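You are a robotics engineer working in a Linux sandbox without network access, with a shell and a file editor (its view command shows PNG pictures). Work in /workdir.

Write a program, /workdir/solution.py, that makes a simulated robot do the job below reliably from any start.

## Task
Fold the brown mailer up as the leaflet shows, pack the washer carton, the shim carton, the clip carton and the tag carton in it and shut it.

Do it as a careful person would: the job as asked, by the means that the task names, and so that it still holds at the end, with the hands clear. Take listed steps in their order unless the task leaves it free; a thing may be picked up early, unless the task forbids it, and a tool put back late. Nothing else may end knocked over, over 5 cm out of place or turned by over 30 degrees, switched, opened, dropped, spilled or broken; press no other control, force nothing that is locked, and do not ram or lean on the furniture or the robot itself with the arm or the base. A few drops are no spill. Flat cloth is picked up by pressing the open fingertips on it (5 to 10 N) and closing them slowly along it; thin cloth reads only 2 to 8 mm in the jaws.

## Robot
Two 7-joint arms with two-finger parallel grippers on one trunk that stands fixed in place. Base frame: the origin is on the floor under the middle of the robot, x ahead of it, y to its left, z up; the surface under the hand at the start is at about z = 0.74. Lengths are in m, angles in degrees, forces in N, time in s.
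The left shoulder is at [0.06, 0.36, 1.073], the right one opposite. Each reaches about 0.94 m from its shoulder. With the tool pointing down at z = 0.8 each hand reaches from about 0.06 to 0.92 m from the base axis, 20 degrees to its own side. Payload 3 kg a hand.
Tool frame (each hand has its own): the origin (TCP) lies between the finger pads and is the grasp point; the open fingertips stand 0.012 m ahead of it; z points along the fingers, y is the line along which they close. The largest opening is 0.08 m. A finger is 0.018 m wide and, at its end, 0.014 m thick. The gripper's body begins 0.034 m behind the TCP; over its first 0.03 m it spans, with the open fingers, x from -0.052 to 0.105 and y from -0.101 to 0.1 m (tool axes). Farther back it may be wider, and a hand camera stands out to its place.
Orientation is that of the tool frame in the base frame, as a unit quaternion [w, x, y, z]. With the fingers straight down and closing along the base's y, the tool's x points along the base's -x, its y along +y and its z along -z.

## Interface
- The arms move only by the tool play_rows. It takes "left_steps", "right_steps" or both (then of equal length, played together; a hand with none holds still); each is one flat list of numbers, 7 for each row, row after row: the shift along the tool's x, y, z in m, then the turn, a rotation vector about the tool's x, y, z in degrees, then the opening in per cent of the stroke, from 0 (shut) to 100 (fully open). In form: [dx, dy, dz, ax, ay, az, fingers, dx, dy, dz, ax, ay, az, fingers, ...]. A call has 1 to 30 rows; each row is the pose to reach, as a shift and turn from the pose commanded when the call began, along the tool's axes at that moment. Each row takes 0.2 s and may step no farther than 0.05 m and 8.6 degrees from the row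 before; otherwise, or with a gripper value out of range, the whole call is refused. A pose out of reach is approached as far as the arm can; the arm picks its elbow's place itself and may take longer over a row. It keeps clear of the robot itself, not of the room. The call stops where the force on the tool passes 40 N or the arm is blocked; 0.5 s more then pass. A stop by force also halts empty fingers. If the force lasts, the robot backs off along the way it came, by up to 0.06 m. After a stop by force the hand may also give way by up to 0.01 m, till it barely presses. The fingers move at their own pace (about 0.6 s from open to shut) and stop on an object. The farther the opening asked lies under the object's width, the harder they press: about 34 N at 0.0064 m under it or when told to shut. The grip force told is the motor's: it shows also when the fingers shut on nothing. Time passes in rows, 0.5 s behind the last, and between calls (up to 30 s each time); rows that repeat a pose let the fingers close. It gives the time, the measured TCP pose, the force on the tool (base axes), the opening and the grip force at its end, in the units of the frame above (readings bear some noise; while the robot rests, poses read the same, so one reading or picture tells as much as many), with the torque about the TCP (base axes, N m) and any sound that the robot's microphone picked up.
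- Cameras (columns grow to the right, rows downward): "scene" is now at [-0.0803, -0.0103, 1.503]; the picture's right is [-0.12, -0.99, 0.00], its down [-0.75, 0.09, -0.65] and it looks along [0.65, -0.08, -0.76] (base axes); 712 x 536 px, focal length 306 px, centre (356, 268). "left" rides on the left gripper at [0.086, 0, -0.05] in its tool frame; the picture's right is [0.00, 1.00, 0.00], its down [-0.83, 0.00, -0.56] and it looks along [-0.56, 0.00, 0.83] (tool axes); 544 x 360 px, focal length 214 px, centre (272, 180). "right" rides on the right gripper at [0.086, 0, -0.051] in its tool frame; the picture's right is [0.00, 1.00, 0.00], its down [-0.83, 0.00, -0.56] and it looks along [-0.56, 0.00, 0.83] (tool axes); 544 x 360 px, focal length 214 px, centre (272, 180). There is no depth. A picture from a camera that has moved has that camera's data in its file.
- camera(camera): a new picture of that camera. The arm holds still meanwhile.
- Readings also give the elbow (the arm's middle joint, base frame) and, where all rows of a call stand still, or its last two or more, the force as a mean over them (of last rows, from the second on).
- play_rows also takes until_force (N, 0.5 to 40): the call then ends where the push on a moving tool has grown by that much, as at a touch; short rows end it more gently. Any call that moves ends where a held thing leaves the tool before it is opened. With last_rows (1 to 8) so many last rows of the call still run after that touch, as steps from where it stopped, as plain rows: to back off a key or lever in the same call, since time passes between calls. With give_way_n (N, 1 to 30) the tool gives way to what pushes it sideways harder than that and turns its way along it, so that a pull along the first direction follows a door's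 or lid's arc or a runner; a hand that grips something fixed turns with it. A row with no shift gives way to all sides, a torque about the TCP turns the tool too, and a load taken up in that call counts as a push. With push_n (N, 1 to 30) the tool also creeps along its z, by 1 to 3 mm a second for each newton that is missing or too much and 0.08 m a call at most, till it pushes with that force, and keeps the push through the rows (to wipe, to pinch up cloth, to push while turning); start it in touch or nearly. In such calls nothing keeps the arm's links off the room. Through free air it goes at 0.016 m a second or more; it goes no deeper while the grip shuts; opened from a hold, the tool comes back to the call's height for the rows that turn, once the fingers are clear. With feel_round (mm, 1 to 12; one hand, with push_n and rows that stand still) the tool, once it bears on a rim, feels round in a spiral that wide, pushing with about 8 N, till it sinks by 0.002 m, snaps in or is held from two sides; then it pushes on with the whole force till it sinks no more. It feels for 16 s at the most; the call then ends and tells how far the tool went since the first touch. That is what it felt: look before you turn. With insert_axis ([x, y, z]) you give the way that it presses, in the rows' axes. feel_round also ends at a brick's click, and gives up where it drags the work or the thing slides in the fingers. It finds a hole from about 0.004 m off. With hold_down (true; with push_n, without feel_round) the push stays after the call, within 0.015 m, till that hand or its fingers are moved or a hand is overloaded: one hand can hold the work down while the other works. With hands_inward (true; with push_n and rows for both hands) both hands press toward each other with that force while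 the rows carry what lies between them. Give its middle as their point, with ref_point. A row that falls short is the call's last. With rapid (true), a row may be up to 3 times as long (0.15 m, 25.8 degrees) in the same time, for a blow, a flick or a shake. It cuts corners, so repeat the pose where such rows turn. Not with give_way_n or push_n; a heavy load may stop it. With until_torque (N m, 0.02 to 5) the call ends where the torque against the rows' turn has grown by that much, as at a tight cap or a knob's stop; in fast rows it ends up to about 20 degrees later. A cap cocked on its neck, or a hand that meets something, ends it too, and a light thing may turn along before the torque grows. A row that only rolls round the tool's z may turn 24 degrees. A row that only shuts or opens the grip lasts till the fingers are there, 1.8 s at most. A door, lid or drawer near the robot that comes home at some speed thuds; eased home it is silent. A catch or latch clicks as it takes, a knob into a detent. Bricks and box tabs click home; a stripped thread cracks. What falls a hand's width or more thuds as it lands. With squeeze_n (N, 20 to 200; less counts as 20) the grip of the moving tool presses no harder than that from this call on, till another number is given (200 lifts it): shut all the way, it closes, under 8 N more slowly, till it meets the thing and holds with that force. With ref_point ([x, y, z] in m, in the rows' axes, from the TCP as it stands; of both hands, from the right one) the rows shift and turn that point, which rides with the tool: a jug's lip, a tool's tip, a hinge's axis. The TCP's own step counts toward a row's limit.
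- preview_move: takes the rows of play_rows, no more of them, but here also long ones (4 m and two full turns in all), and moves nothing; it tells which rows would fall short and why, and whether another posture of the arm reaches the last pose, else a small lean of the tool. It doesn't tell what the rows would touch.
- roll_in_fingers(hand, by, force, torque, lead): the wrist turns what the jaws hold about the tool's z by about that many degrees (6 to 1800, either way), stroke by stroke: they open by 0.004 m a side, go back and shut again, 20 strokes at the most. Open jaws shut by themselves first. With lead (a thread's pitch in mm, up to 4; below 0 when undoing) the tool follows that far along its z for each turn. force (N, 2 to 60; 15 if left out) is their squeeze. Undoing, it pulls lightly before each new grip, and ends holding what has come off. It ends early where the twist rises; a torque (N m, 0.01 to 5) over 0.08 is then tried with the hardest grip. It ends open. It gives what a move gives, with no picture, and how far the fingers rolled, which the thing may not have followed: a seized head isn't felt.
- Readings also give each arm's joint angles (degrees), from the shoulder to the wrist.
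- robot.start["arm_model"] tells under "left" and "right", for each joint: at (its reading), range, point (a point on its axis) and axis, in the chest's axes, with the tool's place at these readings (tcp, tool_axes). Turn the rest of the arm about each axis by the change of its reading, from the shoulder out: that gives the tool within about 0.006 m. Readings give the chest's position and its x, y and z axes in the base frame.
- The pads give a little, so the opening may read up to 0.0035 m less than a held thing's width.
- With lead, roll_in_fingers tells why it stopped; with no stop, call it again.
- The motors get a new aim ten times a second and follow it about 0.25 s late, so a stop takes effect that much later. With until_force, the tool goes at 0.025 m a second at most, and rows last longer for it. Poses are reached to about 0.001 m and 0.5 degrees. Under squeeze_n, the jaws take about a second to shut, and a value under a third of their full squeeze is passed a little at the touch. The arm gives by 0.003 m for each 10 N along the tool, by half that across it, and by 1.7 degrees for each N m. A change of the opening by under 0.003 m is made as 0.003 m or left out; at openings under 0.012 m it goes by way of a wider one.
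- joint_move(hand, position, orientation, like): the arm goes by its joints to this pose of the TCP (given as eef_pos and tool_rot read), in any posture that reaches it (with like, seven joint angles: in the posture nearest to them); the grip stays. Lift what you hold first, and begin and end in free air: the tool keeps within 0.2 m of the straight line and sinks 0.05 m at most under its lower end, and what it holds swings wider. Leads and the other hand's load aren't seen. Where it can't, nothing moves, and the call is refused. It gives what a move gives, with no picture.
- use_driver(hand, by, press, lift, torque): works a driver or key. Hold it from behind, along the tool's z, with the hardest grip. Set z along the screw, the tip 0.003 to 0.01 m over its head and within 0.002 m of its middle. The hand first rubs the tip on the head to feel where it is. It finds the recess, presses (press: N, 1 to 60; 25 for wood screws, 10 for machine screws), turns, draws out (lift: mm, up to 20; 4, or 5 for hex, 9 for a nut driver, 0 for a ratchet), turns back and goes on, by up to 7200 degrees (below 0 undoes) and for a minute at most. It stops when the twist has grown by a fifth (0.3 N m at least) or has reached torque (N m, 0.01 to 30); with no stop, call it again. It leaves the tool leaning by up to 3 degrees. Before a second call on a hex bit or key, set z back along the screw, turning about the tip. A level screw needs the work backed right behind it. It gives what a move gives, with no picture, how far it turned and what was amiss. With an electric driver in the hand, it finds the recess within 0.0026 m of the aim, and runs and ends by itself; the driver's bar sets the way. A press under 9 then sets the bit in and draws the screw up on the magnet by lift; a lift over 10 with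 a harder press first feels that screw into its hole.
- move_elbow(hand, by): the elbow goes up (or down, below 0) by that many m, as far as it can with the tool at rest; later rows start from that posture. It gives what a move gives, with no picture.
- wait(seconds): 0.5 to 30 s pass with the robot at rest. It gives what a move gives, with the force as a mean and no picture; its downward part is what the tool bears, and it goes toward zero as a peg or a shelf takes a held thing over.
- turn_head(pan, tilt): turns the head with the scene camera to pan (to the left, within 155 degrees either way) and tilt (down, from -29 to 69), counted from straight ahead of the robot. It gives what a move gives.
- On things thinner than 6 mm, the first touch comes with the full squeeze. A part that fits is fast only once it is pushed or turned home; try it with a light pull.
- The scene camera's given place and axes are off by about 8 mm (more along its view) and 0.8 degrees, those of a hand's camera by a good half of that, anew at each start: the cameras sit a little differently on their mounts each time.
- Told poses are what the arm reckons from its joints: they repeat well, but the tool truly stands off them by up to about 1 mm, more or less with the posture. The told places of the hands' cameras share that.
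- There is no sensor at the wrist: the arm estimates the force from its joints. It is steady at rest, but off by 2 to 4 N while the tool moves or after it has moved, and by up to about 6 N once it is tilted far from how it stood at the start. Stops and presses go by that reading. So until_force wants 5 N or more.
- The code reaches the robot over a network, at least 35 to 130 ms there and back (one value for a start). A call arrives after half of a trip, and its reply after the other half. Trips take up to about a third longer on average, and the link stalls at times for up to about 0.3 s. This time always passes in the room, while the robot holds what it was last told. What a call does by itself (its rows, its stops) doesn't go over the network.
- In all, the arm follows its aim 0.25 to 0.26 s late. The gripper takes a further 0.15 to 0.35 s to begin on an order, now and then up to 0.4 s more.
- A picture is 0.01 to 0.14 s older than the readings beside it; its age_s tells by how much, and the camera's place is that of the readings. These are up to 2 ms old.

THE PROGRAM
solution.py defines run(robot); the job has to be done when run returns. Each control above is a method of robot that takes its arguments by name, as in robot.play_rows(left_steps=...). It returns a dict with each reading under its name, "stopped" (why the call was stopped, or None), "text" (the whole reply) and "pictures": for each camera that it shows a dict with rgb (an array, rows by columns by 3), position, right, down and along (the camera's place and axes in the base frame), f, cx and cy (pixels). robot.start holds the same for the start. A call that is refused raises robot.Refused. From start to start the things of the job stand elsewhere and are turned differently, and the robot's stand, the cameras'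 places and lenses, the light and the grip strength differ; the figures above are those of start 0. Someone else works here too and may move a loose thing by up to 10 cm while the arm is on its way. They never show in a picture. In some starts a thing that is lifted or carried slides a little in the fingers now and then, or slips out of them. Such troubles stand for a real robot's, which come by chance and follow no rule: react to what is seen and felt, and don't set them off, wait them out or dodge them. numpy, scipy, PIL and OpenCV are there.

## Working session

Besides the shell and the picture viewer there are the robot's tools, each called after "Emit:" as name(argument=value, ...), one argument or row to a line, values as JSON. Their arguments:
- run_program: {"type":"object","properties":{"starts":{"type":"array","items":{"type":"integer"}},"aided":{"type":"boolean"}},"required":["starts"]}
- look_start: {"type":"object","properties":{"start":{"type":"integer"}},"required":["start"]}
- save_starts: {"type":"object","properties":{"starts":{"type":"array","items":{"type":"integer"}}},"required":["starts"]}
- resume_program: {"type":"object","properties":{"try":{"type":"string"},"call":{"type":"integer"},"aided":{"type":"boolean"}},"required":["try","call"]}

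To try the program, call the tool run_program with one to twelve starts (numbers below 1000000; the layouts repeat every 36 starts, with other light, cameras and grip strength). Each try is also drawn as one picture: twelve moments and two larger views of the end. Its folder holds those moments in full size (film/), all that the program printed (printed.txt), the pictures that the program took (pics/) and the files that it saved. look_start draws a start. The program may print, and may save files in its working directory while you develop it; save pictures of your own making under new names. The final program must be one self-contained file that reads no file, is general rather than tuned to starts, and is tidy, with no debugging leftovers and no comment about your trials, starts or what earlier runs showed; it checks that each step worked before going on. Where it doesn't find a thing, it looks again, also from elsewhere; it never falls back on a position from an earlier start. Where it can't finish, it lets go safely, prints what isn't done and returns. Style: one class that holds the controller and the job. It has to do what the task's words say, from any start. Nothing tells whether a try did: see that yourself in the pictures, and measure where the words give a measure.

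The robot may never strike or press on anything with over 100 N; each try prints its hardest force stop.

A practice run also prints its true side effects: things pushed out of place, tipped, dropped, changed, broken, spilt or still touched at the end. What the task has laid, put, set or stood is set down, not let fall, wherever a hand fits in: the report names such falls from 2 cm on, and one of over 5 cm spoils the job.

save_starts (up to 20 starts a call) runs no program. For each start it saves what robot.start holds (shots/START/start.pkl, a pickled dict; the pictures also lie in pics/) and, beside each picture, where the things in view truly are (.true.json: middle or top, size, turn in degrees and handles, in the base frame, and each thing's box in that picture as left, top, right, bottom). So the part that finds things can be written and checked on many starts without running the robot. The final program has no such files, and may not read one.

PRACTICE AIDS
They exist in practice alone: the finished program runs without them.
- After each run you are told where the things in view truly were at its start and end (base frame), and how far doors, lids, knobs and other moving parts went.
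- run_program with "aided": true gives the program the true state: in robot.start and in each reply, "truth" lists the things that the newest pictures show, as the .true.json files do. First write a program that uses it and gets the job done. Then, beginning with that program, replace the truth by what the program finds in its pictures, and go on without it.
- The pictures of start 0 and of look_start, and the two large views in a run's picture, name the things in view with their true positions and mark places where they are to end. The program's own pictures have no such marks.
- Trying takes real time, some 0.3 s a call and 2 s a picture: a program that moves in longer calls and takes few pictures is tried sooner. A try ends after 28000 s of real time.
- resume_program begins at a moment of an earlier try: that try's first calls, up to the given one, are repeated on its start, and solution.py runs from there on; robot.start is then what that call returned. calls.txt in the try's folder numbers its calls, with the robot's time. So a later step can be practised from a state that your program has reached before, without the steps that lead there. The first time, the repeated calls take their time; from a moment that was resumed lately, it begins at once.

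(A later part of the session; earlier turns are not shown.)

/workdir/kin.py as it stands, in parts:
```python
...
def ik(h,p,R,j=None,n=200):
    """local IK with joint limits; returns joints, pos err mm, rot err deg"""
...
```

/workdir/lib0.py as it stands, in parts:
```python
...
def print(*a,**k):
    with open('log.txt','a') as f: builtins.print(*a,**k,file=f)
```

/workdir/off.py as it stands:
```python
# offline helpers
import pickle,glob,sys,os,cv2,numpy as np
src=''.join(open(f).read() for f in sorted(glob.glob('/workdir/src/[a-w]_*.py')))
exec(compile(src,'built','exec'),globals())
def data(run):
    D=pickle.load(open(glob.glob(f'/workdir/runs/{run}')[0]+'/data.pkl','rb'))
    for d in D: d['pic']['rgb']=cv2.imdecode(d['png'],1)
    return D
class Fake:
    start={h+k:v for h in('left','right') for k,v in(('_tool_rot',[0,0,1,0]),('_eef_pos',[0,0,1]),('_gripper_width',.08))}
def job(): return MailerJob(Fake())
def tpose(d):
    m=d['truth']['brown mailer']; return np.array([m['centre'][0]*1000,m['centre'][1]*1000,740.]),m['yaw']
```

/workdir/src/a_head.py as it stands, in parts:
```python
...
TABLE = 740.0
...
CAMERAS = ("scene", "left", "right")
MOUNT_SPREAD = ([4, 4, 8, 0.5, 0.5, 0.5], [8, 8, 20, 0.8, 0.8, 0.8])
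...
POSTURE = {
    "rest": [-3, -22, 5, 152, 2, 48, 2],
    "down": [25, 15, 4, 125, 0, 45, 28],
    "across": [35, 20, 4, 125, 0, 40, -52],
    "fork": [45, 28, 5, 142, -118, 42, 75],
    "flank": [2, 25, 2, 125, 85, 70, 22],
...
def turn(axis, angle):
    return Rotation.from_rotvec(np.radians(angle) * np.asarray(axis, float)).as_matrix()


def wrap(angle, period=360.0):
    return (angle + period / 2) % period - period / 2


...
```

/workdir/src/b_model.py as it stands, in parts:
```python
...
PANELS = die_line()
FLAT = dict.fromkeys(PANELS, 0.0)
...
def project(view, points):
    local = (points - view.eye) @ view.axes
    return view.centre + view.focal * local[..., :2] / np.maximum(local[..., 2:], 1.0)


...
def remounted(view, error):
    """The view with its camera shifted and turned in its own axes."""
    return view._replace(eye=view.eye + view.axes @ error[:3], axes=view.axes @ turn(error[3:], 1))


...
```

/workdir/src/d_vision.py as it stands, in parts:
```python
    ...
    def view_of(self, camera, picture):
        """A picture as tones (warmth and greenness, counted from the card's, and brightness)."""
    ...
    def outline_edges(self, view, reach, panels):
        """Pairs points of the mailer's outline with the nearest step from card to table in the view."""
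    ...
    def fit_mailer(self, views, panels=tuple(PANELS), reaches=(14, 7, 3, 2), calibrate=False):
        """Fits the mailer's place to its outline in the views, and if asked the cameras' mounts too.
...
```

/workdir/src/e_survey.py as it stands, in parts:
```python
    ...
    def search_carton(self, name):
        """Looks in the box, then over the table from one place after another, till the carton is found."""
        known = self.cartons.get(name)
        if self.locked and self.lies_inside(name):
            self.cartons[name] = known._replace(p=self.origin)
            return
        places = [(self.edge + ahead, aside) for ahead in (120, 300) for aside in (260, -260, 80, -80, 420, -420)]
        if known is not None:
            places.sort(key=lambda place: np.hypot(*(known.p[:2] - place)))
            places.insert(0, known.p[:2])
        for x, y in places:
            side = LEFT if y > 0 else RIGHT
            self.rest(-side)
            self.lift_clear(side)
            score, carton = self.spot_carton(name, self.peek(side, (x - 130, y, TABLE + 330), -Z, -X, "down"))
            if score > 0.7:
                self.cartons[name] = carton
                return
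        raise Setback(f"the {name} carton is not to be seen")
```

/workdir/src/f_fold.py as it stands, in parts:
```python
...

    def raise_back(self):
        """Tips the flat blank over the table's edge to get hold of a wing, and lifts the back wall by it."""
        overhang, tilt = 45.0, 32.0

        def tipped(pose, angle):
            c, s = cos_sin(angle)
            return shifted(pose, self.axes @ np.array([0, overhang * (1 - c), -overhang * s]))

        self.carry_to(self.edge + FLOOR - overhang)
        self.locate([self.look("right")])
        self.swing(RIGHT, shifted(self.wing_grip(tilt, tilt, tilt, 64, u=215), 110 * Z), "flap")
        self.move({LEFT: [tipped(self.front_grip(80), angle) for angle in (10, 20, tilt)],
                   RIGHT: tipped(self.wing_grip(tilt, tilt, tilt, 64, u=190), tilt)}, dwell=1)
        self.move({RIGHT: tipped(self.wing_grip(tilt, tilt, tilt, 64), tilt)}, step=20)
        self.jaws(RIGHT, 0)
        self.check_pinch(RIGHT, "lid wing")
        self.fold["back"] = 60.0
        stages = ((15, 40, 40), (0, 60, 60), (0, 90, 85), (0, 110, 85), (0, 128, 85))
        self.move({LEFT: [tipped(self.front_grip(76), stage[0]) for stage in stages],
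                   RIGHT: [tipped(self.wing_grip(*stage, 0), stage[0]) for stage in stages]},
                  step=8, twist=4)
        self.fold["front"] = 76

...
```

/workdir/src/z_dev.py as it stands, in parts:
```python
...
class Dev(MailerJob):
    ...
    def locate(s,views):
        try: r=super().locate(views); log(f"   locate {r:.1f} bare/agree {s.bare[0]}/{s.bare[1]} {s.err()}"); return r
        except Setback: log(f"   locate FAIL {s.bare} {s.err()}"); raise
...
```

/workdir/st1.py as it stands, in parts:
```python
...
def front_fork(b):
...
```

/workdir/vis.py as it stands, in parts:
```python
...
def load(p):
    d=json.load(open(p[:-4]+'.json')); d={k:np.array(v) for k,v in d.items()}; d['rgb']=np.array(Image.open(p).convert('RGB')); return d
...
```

```bash
cd /workdir; ls runs | tail -8; cat runs/068*start20*/log.txt | cut -c1-220 | head -50; ls runs/068*start20*/; grep -h "locate" runs/068*/log.txt | head -0; for d in runs/068*; do echo $d; grep -B4 -A1 "fork_front" $d/log.txt | cut -c1-160 | head -12; done
```

```text
064_start5
065_start1
066_start1
067_start1
068_start2
068_start20
068_start33
068_start7
   match 0.87
32 #21 survey[]->None | m[1, 0, 1] -0 t0 
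   spot washer 0.96 [0.5 2.2] 0
49 #31 park['washer']->None c[-203, 136, 9] -86 t0 | m[1, 0, 2] -0 t0 
   locate 2.1 bare/agree 0/118 err[-0.4, 1.8] -0.0
   locate 4.5 bare/agree 0/210 err[0.7, 0.4] 0.3
78 #47 slide_blank[]->None | m[-1, 0, 2] -0 t0 
   spot tag 0.95 [0.8 1.1] 0
97 #60 park['tag']->None c[187, 233, 9] -89 t0 | m[-1, 0, 2] -0 t0 
   spot clip 0.97 [1.1 1.9] 0
114 #71 park['clip']->None c[368, -26, 9] -89 t0 | m[-1, 0, 2] -0 t0 
STAGE 0 True #71
   locate 3.3 bare/agree 0/238 err[0.8, 3.2] 0.5
   locate 0.3 bare/agree 0/238 err[1.0, 3.2] 0.4
   note #78 fork_front: {'stopped in row 6 (left hand)': 'the force on the tool passed its limit at 40 N (the readings are from after the stop)'}
Setback: stopped in row 6 (left hand): the force on the tool passed its limit at 40 N (the readings are from after the stop); the commanded pose is now the measured one ['front_wall', 'fork_front', 'move', 'move']
   match 0.80
144 #88 recover[]->None | m[3, -4, 2] 0 t0 
   locate 4.6 bare/agree 0/231 err[1.0, 4.2] 0.2
   locate 0.4 bare/agree 0/232 err[1.4, 4.2] 0.2
Setback: the front wall is not in the left hand ['front_wall', 'fork_front', 'check_pinch']
   note #101 lift_clear: {'left hand OOR': 'row 2 (row 2: joint 4 at its end (1 is at the shoulder); short by 0.009 m and 0.0 degrees)'}
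Setback: left hand out of reach, approached as far as the arm can: row 2 (row 2: joint 4 at its end (1 is at the shoulder); short by 0.009 m and 0.0 degrees) ['recover', 'find_mailer', 'rest', 'lift_clear', 'move', 'move
   note #103 withdraw: {'left hand OOR': 'row 1 (row 1: joint 4 at its end (1 is at the shoulder); short by 0.011 m and 0.0 degrees)'}
   note #106 lift_clear: {'left hand OOR': 'row 1 (row 1: joint 4 at its end (1 is at the shoulder); short by 0.038 m and 0.0 degrees)'}
Setback: left hand out of reach, approached as far as the arm can: row 1 (row 1: joint 4 at its end (1 is at the shoulder); short by 0.038 m and 0.0 degrees) ['recover', 'find_mailer', 'rest', 'lift_clear', 'move', 'move
   note #108 withdraw: {'left hand OOR': 'row 1 (row 1: joint 4 at its end (1 is at the shoulder); short by 0.011 m and 0.0 degrees)'}
   note #111 lift_clear: {'left hand OOR': 'row 1 (row 1: joint 4 at its end (1 is at the shoulder); short by 0.038 m and 0.0 degrees)'}
Setback: left hand out of reach, approached as far as the arm can: row 1 (row 1: joint 4 at its end (1 is at the shoulder); short by 0.038 m and 0.0 degrees) ['recover', 'find_mailer', 'rest', 'lift_clear', 'move', 'move
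   note #113 withdraw: {'left hand OOR': 'row 1 (row 1: joint 4 at its end (1 is at the shoulder); short by 0.011 m and 0.0 degrees)'}
   note #116 lift_clear: {'left hand OOR': 'row 1 (row 1: joint 4 at its end (1 is at the shoulder); short by 0.038 m and 0.0 degrees)'}
Setback: left hand out of reach, approached as far as the arm can: row 1 (row 1: joint 4 at its end (1 is at the shoulder); short by 0.038 m and 0.0 degrees) ['recover', 'find_mailer', 'rest', 'lift_clear', 'move', 'move
   note #118 withdraw: {'left hand OOR': 'row 1 (row 1: joint 4 at its end (1 is at the shoulder); short by 0.011 m and 0.0 degrees)'}
   note #119 lift_clear: {'left hand OOR': "row 1 (row 1: the arm would meet the robot's body; short by 0.037 m and 0.0 degrees)"}
Setback: left hand out of reach, approached as far as the arm can: row 1 (row 1: the arm would meet the robot's body; short by 0.037 m and 0.0 degrees) ['recover', 'find_mailer', 'rest', 'lift_clear', 'move', 'move']
STAGE 1 False #119
   note #121 withdraw: {'left hand OOR': 'row 1 (row 1: joint 4 at its end (1 is at the shoulder); short by 0.011 m and 0.0 degrees)'}
   note #122 lift_clear: {'left hand OOR': "row 1 (row 1: the arm would meet the robot's body; short by 0.038 m and 0.0 degrees)"}
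Not done: folding up the front wall; folding up the back wall; folding in the right ears; locking the right side wall; folding in the left ears; locking the left side wall; letting go of the box; packing the first carton
calls.txt
data.pkl
film.png
log.txt
printed.txt
solution.py
states.txt
runs/068_start2
STAGE 0 True #72
   locate 1.8 bare/agree 0/222 err[0.9, -0.1] 0.2
   locate 0.2 bare/agree 0/227 err[1.1, -0.2] 0.2
   locate 4.3 bare/agree 0/178 err[1.0, 0.0] 0.1
131 #82 fork_front[]->None hold[-1.0, -59.6, 52.3] | m[-1, 0, 3] -0 t2 fw=18
STAGE 1 True #84
runs/068_start20
114 #71 park['clip']->None c[368, -26, 9] -89 t0 | m[-1, 0, 2] -0 t0 
STAGE 0 True #71
   locate 3.3 bare/agree 0/238 err[0.8, 3.2] 0.5
   locate 0.3 bare/agree 0/238 err[1.0, 3.2] 0.4
   note #78 fork_front: {'stopped in row 6 (left hand)': 'the force on the tool passed its limit at 40 N (the readings are from after the stop)'}
Setback: stopped in row 6 (left hand): the force on the tool passed its limit at 40 N (the readings are from after the stop); the commanded pose is now the meas
   match 0.80
144 #88 recover[]->None | m[3, -4, 2] 0 t0 
   locate 4.6 bare/agree 0/231 err[1.0, 4.2] 0.2
   locate 0.4 bare/agree 0/232 err[1.4, 4.2] 0.2
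Setback: the front wall is not in the left hand ['front_wall', 'fork_front', 'check_pinch']
   note #101 lift_clear: {'left hand OOR': 'row 2 (row 2: joint 4 at its end (1 is at the shoulder); short by 0.009 m and 0.0 degrees)'}
runs/068_start33
STAGE 0 True #60
   locate 1.0 bare/agree 0/240 err[2.9, -0.3] -0.1
   locate 0.2 bare/agree 0/240 err[3.1, -0.3] -0.1
   locate 4.3 bare/agree 0/218 err[2.3, -0.3] -0.2
109 #70 fork_front[]->None hold[-1.0, -61.6, 53.6] | m[-2, 0, 2] 0 t0 fw=21
STAGE 1 True #72
runs/068_start7
STAGE 0 True #85
   locate 2.7 bare/agree 0/158 err[-2.2, 2.2] 0.3
   locate 0.2 bare/agree 0/163 err[-2.0, 2.2] 0.3
   locate 5.8 bare/agree 0/145 err[-2.1, 1.7] 0.1
146 #95 fork_front[]->None hold[-1.0, -59.9, 54.0] | m[2, -2, 4] -0 t2 fw=15
STAGE 1 True #97
```

```bash
cd /workdir; for d in runs/068*; do echo $d; grep -o "err\[.*" $d/log.txt | sed 's/err//; s/ //g' | tr '\n' ' '; echo; done; python3 - <<'E'
from off import *
for r in ('068_start20','068_start2','068_start7','068_start33'):
    D=data(r); A=eval(open(f'runs/{r}/states.txt').read(),{**globals(),'array':np.array,'float32':np.float32})
    st=A[min(A)]
    print(r,'edge',round(st['edge'],1),{k:np.round(v,1).tolist() for k,v in st['mount'].items()})
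    if r.endswith('20'):
        for i,d in enumerate(D): print(i,d['cam'],d['n'],d['tag'][:40],tpose(d)[0][:2],tpose(d)[1], round(d['pic']['f'],1))
E
```

```text
runs/068_start2
[1.3,1.1]0.8 [1.9,1.0]0.4 [0.9,-0.1]0.2 [1.1,-0.2]0.2 [1.0,0.0]0.1 [0.7,1.0]0.0 [0.3,0.5]0.1 [0.7,0.9]-0.3 [1.2,1.3]-0.4 [-0.1,2.3]-0.2 [-0.1,1.8]-0.3 [-0.0,1.8]-0.7 [2.1,3.3]-0.4 [1.5,2.0]0.5 [2.3,2.5]0.5 [-0.4,1.4]-0.5 [1.9,2.2]-0.3 [0.0,1.5]-0.5 [2.2,2.3]-0.4 [0.4,2.8]-0.4 [0.6,2.0]-0.5 [0.3,1.8]-0.3 [0.5,1.9]-0.4 [0.4,1.2]-0.2 [0.4,1.4]-0.5 [0.3,1.7]-0.5 [-0.4,0.4]-0.5 
runs/068_start20
[-0.4,1.8]-0.0 [0.7,0.4]0.3 [0.8,3.2]0.5 [1.0,3.2]0.4 [1.0,4.2]0.2 [1.4,4.2]0.2 
runs/068_start33
[1.5,-0.9]0.6 [2.9,0.4]0.0 [2.9,-0.3]-0.1 [3.1,-0.3]-0.1 [2.3,-0.3]-0.2 [2.2,0.6]-0.2 [2.0,-1.1]0.2 [2.3,-0.2]0.3 [1.8,-0.2]0.2 [0.3,4.9]-0.0 [0.4,4.4]-0.1 [1.2,2.4]-1.3 [1.5,2.7]-0.1 [1.6,0.8]0.0 [2.1,2.0]0.3 [1.3,0.1]0.2 [2.2,2.0]0.2 [2.5,1.8]0.2 [2.5,2.0]0.2 [1.7,2.2]-1.2 [1.2,0.9]-0.2 [3.1,2.5]-0.3 [1.2,0.9]-0.2 [3.0,2.6]-0.3 [0.9,1.0]-0.4 [2.9,2.5]-0.2 [1.8,0.5]0.1 [2.3,1.9]-0.8 [1.3,2.1]-1.2 [1.4,1.7]-1.1 [1.8,2.1]-1.6 [1.8,2.1]-1.4 [1.8,1.1]-1.1 [2.2,1.6]-1.7 [2.2,1.6]-1.4 [1.1,1.4]-1.1 
runs/068_start7
[-0.6,1.6]0.4 [0.1,2.4]0.5 [-2.2,2.2]0.3 [-2.0,2.2]0.3 [-2.1,1.7]0.1 [-2.6,2.9]0.2 [-1.6,2.2]0.2 [-1.9,1.7]-0.5 [-2.2,1.9]0.3 [-1.4,2.4]0.7 [-0.8,2.0]0.6 [-2.2,1.7]-0.1 [-0.1,3.6]0.0 [-0.6,2.2]0.2 [0.1,3.0]0.2 [-0.9,2.2]-0.0 [-0.3,3.1]0.0 [-1.6,2.3]0.1 [-0.2,3.2]-0.1 [-1.7,2.5]0.1 [-2.3,1.3]0.2 [-1.3,1.9]-0.4 [-1.4,2.1]-0.3 [-2.1,1.8]-0.1 [-1.1,1.2]-0.3 [-1.6,1.6]-0.4 [-2.1,1.2]-0.4 
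068_start20 edge 399.9 {'scene': [-3.7, 7.0, 27.5, 0.5, -0.3, 0.9], 'left': [0.8, 6.0, 7.5, 0.3, -0.3, -0.1], 'right': [0.3, -4.5, -8.7, 0.1, -0.0, -0.2]}
0 scene 4 find_mailer<survey<g<bring_blank [592. 135.] -94.0 354.5
1 left 7 peek<survey<g<bring_blank [592. 135.] -94.0 214.1
2 left 9 peek<survey<g<bring_blank [592. 135.] -94.0 214.1
3 left 11 peek<survey<g<bring_blank [592. 135.] -94.0 214.1
4 right 15 peek<survey<g<bring_blank [592. 135.] -94.0 214.1
5 right 17 peek<survey<g<bring_blank [592. 135.] -94.0 214.1
6 right 19 peek<survey<g<bring_blank [592. 135.] -94.0 214.1
7 left 24 pick_up<park<g<clear_away [592. 135.] -94.0 214.1
8 left 37 slide_blank<g<bring_blank<persist [592. 135.] -94.0 214.1
9 right 38 slide_blank<g<bring_blank<persist [592. 135.] -94.0 214.1
10 left 46 slide_blank<g<bring_blank<persist [492.  99.] -91.0 214.1
11 right 47 slide_blank<g<bring_blank<persist [492.  99.] -91.0 214.1
12 right 53 pick_up<park<g<clear_away [492.  99.] -91.0 214.1
13 right 64 pick_up<park<g<clear_away [492.  99.] -91.0 214.1
14 right 74 inspect<size_up<front_wall<persist [492.  99.] -91.0 214.1
15 right 77 fork_front<g<front_wall<persist [492.  99.] -91.0 214.1
16 scene 88 find_mailer<recover<g<persist [480.  97.] -92.0 354.5
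17 right 90 inspect<size_up<front_wall<persist [480.  97.] -92.0 214.1
18 right 93 fork_front<g<front_wall<persist [480.  97.] -92.0 214.1
068_start2 edge 400.0 {'scene': [-0.9, -4.8, 16.9, -0.7, 0.6, -0.6], 'left': [-3.4, -2.5, 3.9, -0.3, -0.4, -0.1], 'right': [1.7, 2.5, 5.2, 0.7, -0.4, 0.3]}
068_start7 edge 350.5 {'scene': [-10.6, -3.9, 25.5, 0.1, 0.6, -0.5], 'left': [-1.5, 6.5, -1.6, 0.1, -0.3, 0.6], 'right': [2.0, -1.2, 8.1, 0.8, 0.3, 0.0]}
068_start33 edge 398.8 {'scene': [-0.2, 3.1, 4.4, 0.4, 0.2, -0.4], 'left': [-2.5, -5.0, -2.2, -0.3, 0.4, 0.4], 'right': [-0.3, 7.6, 11.3, 0.2, 0.2, -0.0]}
```

```bash
cd /workdir; cat > cal1.py <<'E'
from off import *
def proj2(view,pts,df,k1):
    l=(pts-view.eye)@view.axes; q=l[:,:2]/l[:,2:]; r2=(q**2).sum(1,keepdims=True)
    return view.centre+view.focal*(1+df/100)*q*(1+k1/100*r2)
for r in ('068_start20','068_start2','068_start7','068_start33'):
    D=data(r); A=eval(open(f'runs/{r}/states.txt').read(),{**globals(),'array':np.array,'float32':np.float32})
    st=A[min(A)]; j=job(); j.tint=st['tint']; j.mount=st['mount']
    S=[d for d in D if d['fold']['front']==0 and 'pick_up' not in d['tag'] and d['n']<88+(r=='068_start7')*4 and 'search' not in d['tag'] and 'recover' not in d['tag']]
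    keys=sorted({tuple(tpose(d)[0][:2]) for d in S},reverse=True)
    # group by static period
    grp=[0 if i<len(S) and np.linalg.norm(tpose(d)[0]-tpose(S[0])[0])<6 else 1 for i,d in enumerate(S)]
    poses=[]
    for g in (0,1):
        d=[d for d,k in zip(S,grp) if k==g][-1]; j.origin,j.yaw=tpose(d); j.fit_mailer([j.view_of(d['cam'],d['pic']) for d,k in zip(S,grp) if k==g]); poses.append((j.origin,j.yaw,*tpose(d)))
    obs=[]
    for d,g in zip(S,grp):
        j.origin,j.yaw=poses[g][:2]; v=j.view_of(d['cam'],d['pic']); pr=j.outline_edges(v,5,tuple(PANELS))
        m=j.mount; j.mount={c:np.zeros(6) for c in CAMERAS}; obs.append((g,j.view_of(d['cam'],d['pic']),pr)); j.mount=m
    print(r,[(g,v.camera[0],len(p[0])) for g,v,p in obs])
    for name,use,sf,sk,se in (('survey',range(7),1e-3,1e-3,1e-3),('all',range(len(obs)),1e-3,1e-3,1e-3),('all+e',range(len(obs)),1e-3,1e-3,1),('all+f',range(len(obs)),2,1e-3,1),('all+fk',range(len(obs)),2,3,1)):
        sp=np.concatenate([[*MOUNT_SPREAD[c=='scene'],sf,sk,se] for c in CAMERAS])
        def res(x,use=use):
            o=[]
            for i in use:
                g,v,(P,N,T)=obs[i]; e=x[6:].reshape(3,9)[CAMERAS.index(v.camera)]
                W=P@turn(Z,x[3*g+2]).T+np.array([*x[3*g:3*g+2],TABLE])
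                o.append(np.sum((proj2(remounted(v,e[:6]),W,e[6],e[7])-T)*N,1)+e[8])
            return np.concatenate(o)
        x0=np.array([*poses[0][0][:2],poses[0][1],*poses[1][0][:2],poses[1][1],*np.zeros(27)])
        x=least_squares(lambda x:np.concatenate([res(x),x[6:]/sp,(x[:6]-x0[:6])/30]),x0,loss='cauchy',f_scale=.67).x
        e=res(x); tr=np.array([*poses[0][2][:2],poses[0][3],*poses[1][2][:2],poses[1][3]])
        print('  ',name,'mad %.3f'%np.median(np.abs(e)),'err',np.round(x[:6]-tr,1).tolist(),*[np.round(m,1).tolist() for m in x[6:].reshape(3,9)[1:]])
E
python3 cal1.py
```

```text
068_start20 [(0, 's', 261), (0, 'l', 283), (0, 'l', 299), (0, 'l', 180), (0, 'r', 285), (0, 'r', 297), (0, 'r', 170), (0, 'l', 138), (0, 'r', 107), (1, 'l', 150), (1, 'r', 163), (1, 'r', 239), (1, 'r', 239)]
   survey mad 0.323 err [0.1, 0.5, 0.1, 2.9, -0.9, 0.4] [0.7, 6.0, 7.4, 0.3, -0.3, -0.0, 0.0, -0.0, 0.0] [0.2, -4.4, -8.7, 0.1, -0.0, -0.2, 0.0, -0.0, 0.0]
   all mad 0.350 err [0.9, -0.6, -0.0, 1.9, -1.1, 0.2] [-1.1, 4.9, 6.5, -0.2, -0.2, 0.0, 0.0, -0.0, 0.0] [-1.2, -4.7, -8.7, 0.0, 0.0, 0.1, 0.0, -0.0, 0.0]
   all+e mad 0.306 err [1.1, -0.6, 0.1, 1.4, -1.2, 0.2] [-0.4, 4.0, 5.3, -0.3, -0.3, -0.1, -0.0, -0.0, 0.9] [-1.3, -4.4, -9.6, 0.1, 0.0, -0.0, -0.0, -0.0, 0.4]
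   all+f mad 0.288 err [1.1, -0.6, 0.0, 1.4, -1.1, 0.2] [-0.3, 3.9, 7.7, -0.3, -0.2, -0.0, -1.1, -0.0, 1.1] [-1.4, -4.5, -8.9, 0.1, 0.0, 0.0, -0.3, -0.0, 0.4]
   all+fk mad 0.288 err [1.1, -0.4, 0.0, 1.4, -1.0, 0.2] [-0.6, 4.1, 8.0, -0.2, -0.1, -0.0, -0.8, -0.5, 1.0] [-1.0, -4.3, -7.9, 0.1, -0.0, 0.0, -0.4, -0.4, 0.4]
068_start2 [(0, 's', 294), (0, 'l', 300), (0, 'l', 304), (0, 'l', 176), (0, 'r', 299), (0, 'r', 315), (0, 'r', 209), (0, 'l', 130), (0, 'r', 117), (1, 'l', 177), (1, 'r', 157), (1, 'r', 240), (1, 'r', 239)]
   survey mad 0.274 err [-0.3, -0.6, 0.4, 0.0, -0.9, 0.2] [-3.4, -2.5, 3.9, -0.3, -0.4, -0.1, 0.0, -0.0, 0.0] [1.6, 2.5, 5.3, 0.7, -0.4, 0.3, 0.0, -0.0, 0.0]
   all mad 0.346 err [-0.4, -0.6, 0.4, 0.3, -0.8, 0.3] [-3.0, -3.6, 3.7, -0.5, -0.5, -0.1, 0.0, -0.0, 0.0] [2.1, -1.0, 5.0, 0.1, -0.4, 0.3, 0.0, -0.0, 0.0]
   all+e mad 0.244 err [-0.4, -0.6, 0.4, -0.1, -0.9, 0.2] [-3.0, -4.2, 2.3, -0.6, -0.5, -0.1, 0.0, -0.0, 0.6] [2.1, 0.1, 3.6, 0.3, -0.4, 0.3, 0.0, -0.0, 0.7]
   all+f mad 0.242 err [-0.4, -0.6, 0.5, -0.1, -0.9, 0.2] [-3.0, -4.2, 2.1, -0.6, -0.5, -0.1, 0.1, -0.0, 0.6] [2.1, 0.1, 3.6, 0.3, -0.4, 0.3, 0.0, -0.0, 0.7]
   all+fk mad 0.219 err [-0.3, -0.5, 0.4, -0.1, -0.8, 0.3] [-3.7, -4.0, 3.3, -0.6, -0.4, -0.1, 0.1, -0.5, 0.5] [2.5, 0.1, 4.4, 0.3, -0.5, 0.3, -0.1, -0.4, 0.6]
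068_start7 [(0, 's', 297), (0, 'l', 299), (0, 'l', 283), (0, 'l', 158), (0, 'r', 310), (0, 'r', 316), (0, 'r', 195), (0, 'l', 127), (0, 'r', 118), (1, 'l', 155), (1, 'r', 159), (1, 'r', 239), (1, 'r', 239)]
   survey mad 0.279 err [0.8, 0.2, 0.1, 2.1, 1.9, 0.3] [-1.6, 6.4, -1.6, 0.1, -0.3, 0.5, 0.0, -0.0, 0.0] [1.9, -1.2, 8.1, 0.8, 0.3, 0.0, 0.0, -0.0, 0.0]
   all mad 0.415 err [0.9, 0.5, 0.1, 2.2, 1.9, 0.3] [-1.5, 6.2, -2.0, 0.0, -0.3, 0.5, 0.0, -0.0, 0.0] [2.7, -4.4, 8.2, 0.2, 0.3, 0.1, 0.0, -0.0, 0.0]
   all+e mad 0.275 err [1.1, 0.7, 0.2, 1.7, 1.7, 0.4] [-1.5, 5.2, -3.9, -0.1, -0.3, 0.4, -0.0, -0.0, 0.8] [2.6, -3.2, 6.5, 0.4, 0.2, -0.0, 0.0, -0.0, 0.8]
   all+f mad 0.260 err [1.0, 0.6, 0.2, 1.7, 1.3, 0.4] [-1.7, 5.0, -3.6, -0.2, -0.3, 0.4, -0.1, -0.0, 0.8] [2.6, -3.2, 4.2, 0.4, 0.3, -0.0, 0.9, -0.0, 0.6]
   all+fk mad 0.248 err [1.0, 0.6, 0.2, 1.7, 1.4, 0.4] [-2.2, 5.2, -2.9, -0.1, -0.2, 0.4, -0.0, -0.4, 0.7] [3.1, -3.2, 5.3, 0.4, 0.2, -0.0, 0.8, -0.4, 0.6]
068_start33 [(0, 's', 269), (0, 'l', 304), (0, 'l', 305), (0, 'l', 181), (0, 'r', 306), (0, 'r', 306), (0, 'r', 195), (0, 'l', 138), (0, 'r', 113), (1, 'l', 157), (1, 'r', 155), (1, 'r', 240), (1, 'r', 240)]
   survey mad 0.318 err [0.1, 0.9, 0.0, -0.2, -2.8, -0.1] [-2.3, -4.6, -2.1, -0.3, 0.4, 0.4, 0.0, -0.0, 0.0] [-0.2, 7.7, 11.3, 0.2, 0.2, -0.0, 0.0, -0.0, 0.0]
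   all mad 0.302 err [-0.2, 0.7, 0.1, 0.2, -2.9, -0.0] [-1.3, -4.1, -2.3, -0.2, 0.2, 0.3, 0.0, -0.0, 0.0] [-0.2, 6.2, 11.1, -0.1, 0.2, -0.1, 0.0, -0.0, 0.0]
   all+e mad 0.285 err [-0.1, 0.6, 0.1, -0.1, -2.8, -0.1] [-1.1, -4.3, -3.3, -0.2, 0.2, 0.2, -0.0, -0.0, 0.4] [-0.4, 6.8, 10.1, 0.0, 0.2, -0.1, 0.0, -0.0, 0.4]
   all+f mad 0.274 err [-0.1, 0.6, 0.1, -0.1, -2.9, -0.1] [-1.1, -4.4, -1.6, -0.2, 0.2, 0.2, -0.7, -0.0, 0.5] [-0.4, 6.8, 10.0, 0.0, 0.2, -0.1, 0.0, -0.0, 0.4]
   all+fk mad 0.268 err [-0.0, 0.7, 0.1, -0.1, -2.7, -0.1] [-1.3, -4.3, -1.3, -0.2, 0.3, 0.3, -0.7, -0.1, 0.5] [-0.2, 6.6, 11.0, 0.0, 0.2, -0.1, -0.1, -0.4, 0.4]
```

```bash
cd /workdir; cat > cal2.py <<'E'
from off import *
import itertools
class J(MailerJob):
    bleed={c:0 for c in CAMERAS}
    def outline_edges(s,view,reach,panels):
        P,N,T=super().outline_edges(view,reach,panels); return P,N,T-s.bleed[view.camera]*N
for r in ('068_start20','068_start2','068_start7','068_start33'):
    D=data(r); A=eval(open(f'runs/{r}/states.txt').read(),{**globals(),'array':np.array,'float32':np.float32})
    st=A[min(A)]; j=J(Fake()); j.tint=st['tint']; j.mount=st['mount']
    S=[d for d in D if d['fold']['front']==0 and 'pick_up' not in d['tag'] and d['n']<88+(r=='068_start7')*4 and 'search' not in d['tag'] and 'recover' not in d['tag']][:12]
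    grp=[0 if np.linalg.norm(tpose(d)[0]-tpose(S[0])[0])<6 else 1 for i,d in enumerate(S)]
    poses=[]
    for g in (0,1):
        d=[d for d,k in zip(S,grp) if k==g][-1]; j.origin,j.yaw=tpose(d); j.fit_mailer([j.view_of(d['cam'],d['pic']) for d,k in zip(S,grp) if k==g]); poses.append((j.origin,j.yaw,*tpose(d)))
    obs=[]
    for d,g in zip(S,grp):
        j.origin,j.yaw=poses[g][:2]; v=j.view_of(d['cam'],d['pic']); pr=j.outline_edges(v,5,tuple(PANELS))
        m=j.mount; j.mount={c:np.zeros(6) for c in CAMERAS}; obs.append((g,j.view_of(d['cam'],d['pic']),pr)); j.mount=m
    print(r)
    for name,use,se in (('survey',range(7),1e-3),('surv+e',range(7),.3),('all+e',range(len(obs)),.3)):
        sp=np.concatenate([[*MOUNT_SPREAD[c=='scene'],se] for c in CAMERAS]); b0=0.6*(se>.1)
        def res(x,use=use):
            o=[]
            for i in use:
                g,v,(P,N,T)=obs[i]; e=x[6:].reshape(3,7)[CAMERAS.index(v.camera)]
                W=P@turn(Z,x[3*g+2]).T+np.array([*x[3*g:3*g+2],TABLE])
                o.append(np.sum((project(remounted(v,e[:6]),W)-T)*N,1)+e[6]+b0)
            return np.concatenate(o)
        x0=np.array([*poses[0][0][:2],poses[0][1],*poses[1][0][:2],poses[1][1],*np.zeros(21)])
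        x=least_squares(lambda x:np.concatenate([res(x),x[6:]/sp,(x[:6]-x0[:6])/30]),x0,loss='cauchy',f_scale=.67).x
        M=x[6:].reshape(3,7); j.mount=dict(zip(CAMERAS,M[:,:6])); j.bleed=dict(zip(CAMERAS,M[:,6]+b0)); E={}
        for d in D[9:]:
            t=d['tag']
            if not any(k in t for k in('size_up','slide_blank','fork_front','raise_back','lies_inside')) or 'brown mailer' not in d['fresh']: continue
            j.origin,j.yaw=tpose(d); j.fold=d['fold']; j.locked=d['locked']; j.hold=None
            try: j.locate([j.view_of(d['cam'],d['pic'])])
            except Setback: continue
            o,y=tpose(d); E.setdefault(d['cam'][0]+t[:4]+str(min(len(d['locked'])//4,2)),[]).append([*((j.origin-o)@j.axes)[:2],wrap(j.yaw-y)])
        al=np.concatenate(list(E.values()))
        print('  ',name,np.round(M[:,6]+b0,1),'rms',np.round(np.sqrt((al**2).mean(0)),2),' '.join(f"{k}{np.round(np.mean(v,0)[:2],1).tolist()}".replace(' ','') for k,v in sorted(E.items())))
        j.bleed={c:0 for c in CAMERAS}; j.fold=dict(FLAT); j.locked=[]
E
python3 cal2.py
```

```text
068_start20
   survey [0. 0. 0.] rms [1.43 2.94 0.32] lslid0[-2.6,0.0] rfork0[1.2,3.7] rinsp0[0.9,3.7] rslid0[0.9,1.5]
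   surv+e [0.3 0.9 0.4] rms [1.05 2.64 0.29] lslid0[-1.8,-1.3] rfork0[1.1,3.4] rinsp0[0.8,3.4] rslid0[0.3,0.5]
   all+e [0.3 0.9 0.4] rms [1.27 2.02 0.22] lslid0[-0.3,0.2] rfork0[1.6,2.3] rinsp0[1.3,2.3] rslid0[1.0,1.8]
068_start2
   survey [0. 0. 0.] rms [1.22 1.9  0.36] linsp1[-0.1,2.1] linsp2[0.3,1.9] llies2[0.5,1.7] lslid0[-1.9,0.4] rfork0[1.1,-0.0] rinsp0[0.8,0.7] rinsp2[-0.5,1.1] rlies2[0.3,2.1] rrais0[0.7,1.1] rslid0[1.9,2.6] ssize2[2.1,2.9]
   surv+e [0.2 0.4 0.8] rms [1.11 1.83 0.53] linsp1[-0.2,2.3] linsp2[0.6,1.9] llies2[0.3,1.1] lslid0[-1.5,0.2] rfork0[1.4,-0.7] rinsp0[1.1,-0.5] rinsp2[-1.0,1.2] rlies2[0.4,1.1] rrais0[0.8,-0.2] rslid0[1.5,1.0] ssize2[1.5,2.9]
   all+e [0.2 0.6 0.7] rms [1.13 1.86 0.51] linsp1[-0.3,2.6] linsp2[0.9,2.2] llies2[0.5,0.6] lslid0[-0.8,-0.3] rfork0[1.0,-0.3] rinsp0[0.8,-0.1] rinsp2[-1.3,1.6] rlies2[0.0,0.7] rrais0[0.5,0.3] rslid0[0.8,0.8] ssize2[1.6,2.7]
068_start7
   survey [0. 0. 0.] rms [1.91 2.24 0.38] linsp1[-1.1,2.2] linsp2[-1.2,1.1] llies2[-0.7,2.2] lslid0[-2.9,0.2] rfork0[-2.1,2.0] rinsp0[-2.0,2.0] rinsp2[-3.1,1.4] rlies2[-1.6,2.4] rrais0[-2.6,2.9] rslid0[-0.1,3.4] ssize2[0.1,3.3]
   surv+e [0.4 0.6 0.7] rms [2.07 2.05 0.62] linsp1[-1.2,2.6] linsp2[-0.5,1.1] llies2[-0.8,1.3] lslid0[-2.3,0.3] rfork0[-2.1,1.5] rinsp0[-1.9,0.8] rinsp2[-3.8,1.5] rlies2[-1.3,1.4] rrais0[-3.1,2.0] rslid0[-0.4,1.7] ssize2[-0.4,3.6]
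   all+e [0.4 0.8 0.8] rms [1.94 2.22 0.67] linsp1[-1.6,2.6] linsp2[-0.6,1.1] llies2[-0.5,1.1] lslid0[-2.0,0.9] rfork0[-1.7,1.5] rinsp0[-1.5,0.9] rinsp2[-3.5,2.0] rlies2[-2.1,1.5] rrais0[-2.5,2.0] rslid0[-1.2,1.9] ssize2[-0.7,3.7]
068_start33
   survey [0. 0. 0.] rms [1.79 2.42 0.4 ] linsp1[0.2,4.6] linsp2[1.4,4.0] llies2[1.3,1.2] lslid0[1.0,-1.0] rfork0[2.8,-0.4] rinsp0[2.3,-0.5] rinsp2[1.5,0.3] rlies2[1.4,0.7] rrais0[2.3,0.5] rslid0[2.4,1.1] ssize2[2.0,2.4]
   surv+e [0.3 0.5 0.6] rms [1.82 2.39 0.55] linsp1[0.1,4.1] linsp2[1.9,3.8] llies2[0.9,0.6] lslid0[1.3,-0.8] rfork0[2.9,-1.0] rinsp0[2.4,-1.4] rinsp2[1.1,0.2] rlies2[1.9,-0.1] rrais0[2.5,-0.4] rslid0[2.5,0.1] ssize2[1.7,2.7]
   all+e [0.3 0.4 0.5] rms [1.79 2.33 0.43] linsp1[-0.0,4.3] linsp2[1.7,3.9] llies2[1.5,1.1] lslid0[1.5,-0.3] rfork0[2.8,-0.3] rinsp0[2.5,-0.8] rinsp2[1.0,0.5] rlies2[1.1,-0.1] rrais0[2.2,0.3] rslid0[2.1,-0.3] ssize2[2.1,2.3]
```

```bash
cd /workdir; cat kin.py; cat > fk1.py <<'E'
from off import *
import kin
j=job()
for edge,bench in ((350,0),(350,100),(400,100),(350,-60),(345,50)):
    j.origin=np.array([edge+90.,bench,TABLE]); j.yaw=-90; q=np.array(POSTURE['fork'],float); o=[]
    for a in ((0,44,-28,45,-20),(0,48,4,45,6),(0,48,22,45,4),(3,24,23,45,3),(0,44,-28,54,-12),(0,48,-5,54,9),(0,48,8,54,10),(0,48,22,54,8),(3,24,23,50,4),(10,24,24,20,3),(18,24,25,10,1)):
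        p=j.front_fork(*a); r=kin.ik('left',p.p/1000,p.R,q); o.append(r)
    print(edge,bench); 
    for r in o: print('  ',r if not isinstance(r,tuple) else [np.round(x,3).tolist() for x in r])
    break
E
python3 fk1.py
```

```text
import numpy as np
from scipy.spatial.transform import Rotation as Rot
DH=[(0,0,0),(0,0,-90),(0,.316,90),(.0825,0,90),(-.0825,.384,-90),(0,0,90),(.088,0,90)]
LO=np.array([-164,-99,-164,6,-164,-33,-209.]); HI=np.array([164,99,164,174,164,179,119.])
def toq(h,j):
    s=-1 if h=='left' else 1; j=np.asarray(j,float)
    return np.radians([s*j[0],j[1],s*j[2],-j[3],s*j[4],180-j[5],s*j[6]+45])
def fk(h,j):
    q=toq(h,j); T=np.eye(4); T[:3,3]=[0.06,0.36 if h=='left' else -0.36,1.073]; out=[]
    for (a,d,al),t in zip(DH,q):
        ca,sa=np.cos(np.radians(al)),np.sin(np.radians(al)); c,s=np.cos(t),np.sin(t)
        T=T@np.array([[c,-s,0,a],[s*ca,c*ca,-sa,-d*sa],[s*sa,c*sa,ca,d*ca],[0,0,0,1]]); out.append(T)
    c,s=np.cos(np.radians(135)),np.sin(np.radians(135))
    out.append(T@np.array([[c,-s,0,0],[s,c,0,0],[0,0,1,0.207],[0,0,0,1]])); return out
if __name__=='__main__':
    np.set_printoptions(precision=4,suppress=True)
    print(fk('left',[15.8,12.3,3.9,112.6,-1.0,55.2,20.1])[-1]); print(fk('right',[12.8,30.4,11.9,85.2,7.4,96.0,23.6])[-1],fk('right',[12.8,30.4,11.9,85.2,7.4,96.0,23.6])[3][:3,3])
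J0={'left':np.array([15.8,12.3,3.9,112.6,-1.0,55.2,20.1]),'right':np.array([4.6,-17.6,4.8,147.7,1.9,49.9,7.9])}
def jac(h,j):
    F=fk(h,j); p=F[-1][:3,3]; s=-1 if h=='left' else 1; sg=[s,1,s,-1,s,-1,s]
    return F[-1],np.array([np.r_[np.cross(F[i][:3,2],p-F[i][:3,3]),F[i][:3,2]*.3]*sg[i] for i in range(7)]).T
def ik(h,p,R,j=None,n=200):
    """local IK with joint limits; returns joints, pos err mm, rot err deg"""
    j=J0[h].copy() if j is None else np.array(j,float)
    for it in range(n):
        T,J=jac(h,j); e=np.r_[p-T[:3,3],.3*Rot.from_matrix(R@T[:3,:3].T).as_rotvec()]
        if np.linalg.norm(e)<2e-4 and it>15: break
        e2=e*min(1,.04/np.linalg.norm(e)); W=np.ones(7)
        for _ in range(3):
            Jw=J*W; Ji=Jw.T@np.linalg.inv(Jw@Jw.T+2e-4*np.eye(6))
            z=np.zeros(7); z[2]=-np.radians(j[2])*.05
            z+=-.05*(np.clip(j-(HI-20),0,None)-np.clip(LO+20-j,0,None))*np.pi/180*4
            d=np.degrees(W*(Ji@e2+(np.eye(7)-Ji@Jw)@z*(it<n*.7)))
            bad=((j+d>HI)|(j+d<LO))&(W>0)
            if not bad.any(): break
            W[bad]=0
        j=np.clip(j+d,LO,HI)
    return j,np.linalg.norm(e[:3])*1000,np.degrees(np.linalg.norm(e[3:])/.3)
350 0
   [[51.927, 14.201, 6.359, 153.293, -109.538, 41.893, 72.656], 0.002, 0.0]
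   [[49.668, 22.344, 5.847, 148.744, -114.689, 39.425, 76.3], 0.002, 0.0]
   [[48.499, 25.25, 5.264, 146.445, -117.22, 39.439, 77.25], 0.001, 0.0]
   [[59.703, 30.69, 7.073, 148.542, -113.27, 68.912, 87.479], 0.002, 0.0]
   [[52.182, 14.627, 6.506, 153.292, -109.568, 42.192, 73.18], 0.002, 0.0]
   [[50.089, 20.592, 6.046, 149.854, -113.315, 39.187, 75.403], 0.002, 0.0]
   [[49.4, 22.989, 5.712, 148.24, -115.272, 39.427, 76.52], 0.002, 0.0]
   [[48.464, 25.198, 5.245, 146.441, -117.217, 39.395, 77.184], 0.001, 0.0]
   [[59.635, 30.412, 7.04, 148.648, -113.293, 68.8, 87.327], 0.002, 0.0]
   [[60.068, 31.516, 7.273, 148.306, -112.972, 69.332, 87.993], 0.002, 0.0]
   [[59.881, 30.404, 7.192, 148.775, -112.953, 68.929, 87.426], 0.002, 0.0]
```

```bash
cd /workdir; grep -n "lock_side\|raise_side\|fold_ear" runs/068_start33/log.txt runs/068_start2/log.txt runs/068_start7/log.txt| cut -d: -f3- | cut -c1-200; python3 -c "
import pickle;s=pickle.load(open('shots/0/start.pkl','rb'));print([ (j['range']) for j in s['arm_model']['left']['joints']] if 'joints' in s['arm_model']['left'] else str(s['arm_model']['left'])[:900])"
```

```text
206 #116 fold_ear[1, 1]->None hold[-1.0, -61.1, 55.1] | m[-2, 0, 2] -0 t0 fw=90 rbe=89
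223 #122 fold_ear[1, -1]->None hold[-1.0, -61.1, 55.1] | m[-3, 0, 2] -0 t0 bw=89 fw=90 rbe=88 rfe=88
239 #132 raise_side[1]->None hold[-1.0, -60.8, 56.0] | m[-3, -1, 2] -0 t1 bw=89 fw=89 lbe=-38 rfe=88
   note #147 lock_side: {'heard': 'click, click'}
276 #151 lock_side[1]->True hold[-1.0, -60.8, 56.0] | m[-3, -2, 2] -0 t1 bw=88 fw=90 lbe=-38 riw=91 row=90 rwt=89
311 #166 fold_ear[-1, 1]->None hold[1.0, 69.9, 53.6] | m[0, -5, 2] 0 t0 fw=90 lbe=93 rbe=90 rfe=90 riw=91 row=90 rwt=89
328 #172 fold_ear[-1, -1]->None hold[1.0, 69.9, 53.6] | m[0, -5, 2] 0 t0 fw=90 lfe=90 rbe=90 rfe=90 riw=91 row=90 rwt=89
344 #182 raise_side[-1]->None hold[1.0, 69.4, 53.4] | m[-1, 1, 2] 0 t0 bw=90 fw=90 rbe=90 rfe=90 riw=91 row=90 rwt=89
416 #220 lock_side[-1]->False hold[1.0, 69.4, 53.4] | m[-1, 1, 2] 0 t0 bw=90 fw=90 liw=64 lwt=53 rbe=90 rfe=90 riw=91 row=90 rwt=89
   note #238 lock_side: {'heard': 'click, click'}
458 #242 lock_side[-1]->True hold[1.0, 69.4, 53.4] | m[0, 1, 2] 0 t0 bw=89 fw=90 low=90 lwt=88 rbe=90 rfe=90 riw=91 row=90 rwt=89
224 #124 fold_ear[1, 1]->None hold[-1.0, -59.2, 52.9] | m[-1, 0, 2] 0 t0 fw=89 rbe=89
242 #130 fold_ear[1, -1]->None hold[-1.0, -59.2, 52.9] | m[-1, 0, 2] 0 t0 bw=88 fw=89 rbe=89 rfe=91
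258 #140 raise_side[1]->None hold[-1.0, -59.1, 52.9] | m[0, 1, 2] -1 t1 bw=87 fw=89 lbe=-35 rfe=91
   note #157 lock_side: {'heard': 'click, click'}
300 #163 lock_side[1]->True hold[-1.0, -59.1, 52.9] | m[0, 1, 2] 0 t0 bw=88 fw=90 lbe=-35 rfe=90 riw=91 row=90 rwt=89
336 #178 fold_ear[-1, 1]->None hold[1.0, 69.1, 54.2] | m[0, -2, 2] 0 t0 fw=90 lbe=89 rbe=90 rfe=90 riw=91 row=90 rwt=89
354 #184 fold_ear[-1, -1]->None hold[1.0, 69.1, 54.2] | m[0, -2, 2] 0 t0 fw=90 lbe=89 lfe=90 rbe=90 rfe=90 riw=91 row=90 rwt=89
370 #194 raise_side[-1]->None hold[1.0, 68.7, 54.0] | m[0, 0, 2] 0 t0 bw=90 fw=90 l=-19 rbe=90 rfe=90 riw=91 row=90 rwt=89
   note #221 lock_side: {'heard': 'click, click'}
429 #225 lock_side[-1]->True hold[1.0, 68.7, 54.0] | m[0, 0, 2] 0 t0 bw=90 fw=90 low=90 lwt=88 rbe=90 rfe=90 riw=91 row=90 rwt=89
243 #139 fold_ear[1, 1]->None hold[-1.0, -59.7, 54.4] | m[2, -3, 3] -0 t1 fw=88 rbe=90
261 #145 fold_ear[1, -1]->None hold[-1.0, -59.7, 54.4] | m[1, -2, 3] -0 t1 bw=87 fw=88 rbe=90 rfe=90
277 #155 raise_side[1]->None hold[-1.0, -59.3, 54.4] | m[1, 0, 3] -0 t1 bw=86 fw=88 lbe=-29 rfe=90
   note #170 lock_side: {'heard': 'click, click'}
313 #174 lock_side[1]->True hold[-1.0, -59.3, 54.4] | m[1, 0, 3] -0 t1 bw=88 fw=90 lbe=-29 rfe=90 riw=90 row=90 rwt=89
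349 #189 fold_ear[-1, 1]->None hold[1.0, 67.8, 53.5] | m[1, -2, 2] -1 t0 fw=90 lbe=91 rbe=90 rfe=90 riw=90 row=90 rwt=89
366 #195 fold_ear[-1, -1]->None hold[1.0, 67.8, 53.5] | m[2, -2, 2] -1 t0 fw=90 lfe=89 rbe=90 rfe=90 riw=90 row=90 rwt=89
384 #205 raise_side[-1]->None hold[1.0, 67.5, 53.1] | m[1, 0, 2] 0 t0 bw=90 fw=90 rbe=90 rfe=90 riw=90 row=90 rwt=89
   note #220 lock_side: {'heard': 'click, click'}
419 #224 lock_side[-1]->True hold[1.0, 67.5, 53.1] | m[1, -1, 2] 0 t0 bw=90 fw=90 low=90 lwt=89 rbe=90 rfe=90 riw=90 row=90 rwt=89
{'at': [15.8, 12.31, 3.86, 112.55, -1.0, 55.18, 20.14], 'range': [[-164.0, 164.0], [-99.0, 99.0], [-164.0, 164.0], [6.0, 174.0], [-164.0, 164.0], [-33.0, 179.0], [-209.0, 119.0]], 'point': [[0.06, 0.36, 0.0], [0.06, 0.36, 0.0], [0.1248, 0.3417, 0.3087], [0.2007, 0.3144, 0.2912], [0.5414, 0.191, 0.1396], [0.5414, 0.191, 0.1396], [0.624, 0.1607, 0.0326]], 'axis': [[0.0, 0.0, -1.0], [0.2722, 0.9622, 0.0], [-0.2052, 0.058, -0.977], [0.3349, 0.9421, -0.0144], [-0.7706, 0.2827, 0.5712], [0.3443, 0.9388, 0.0], [0.0002, 0.0, 1.0]], 'slides': [False, False, False, False, False, False, False], 'tcp': [0.6239, 0.1607, -0.0674], 'tool_axes': [[-1.0, 0.0001, 0.0002], [0.0001, 1.0, 0.0], [-0.0002, 0.0, -1.0]]}
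```

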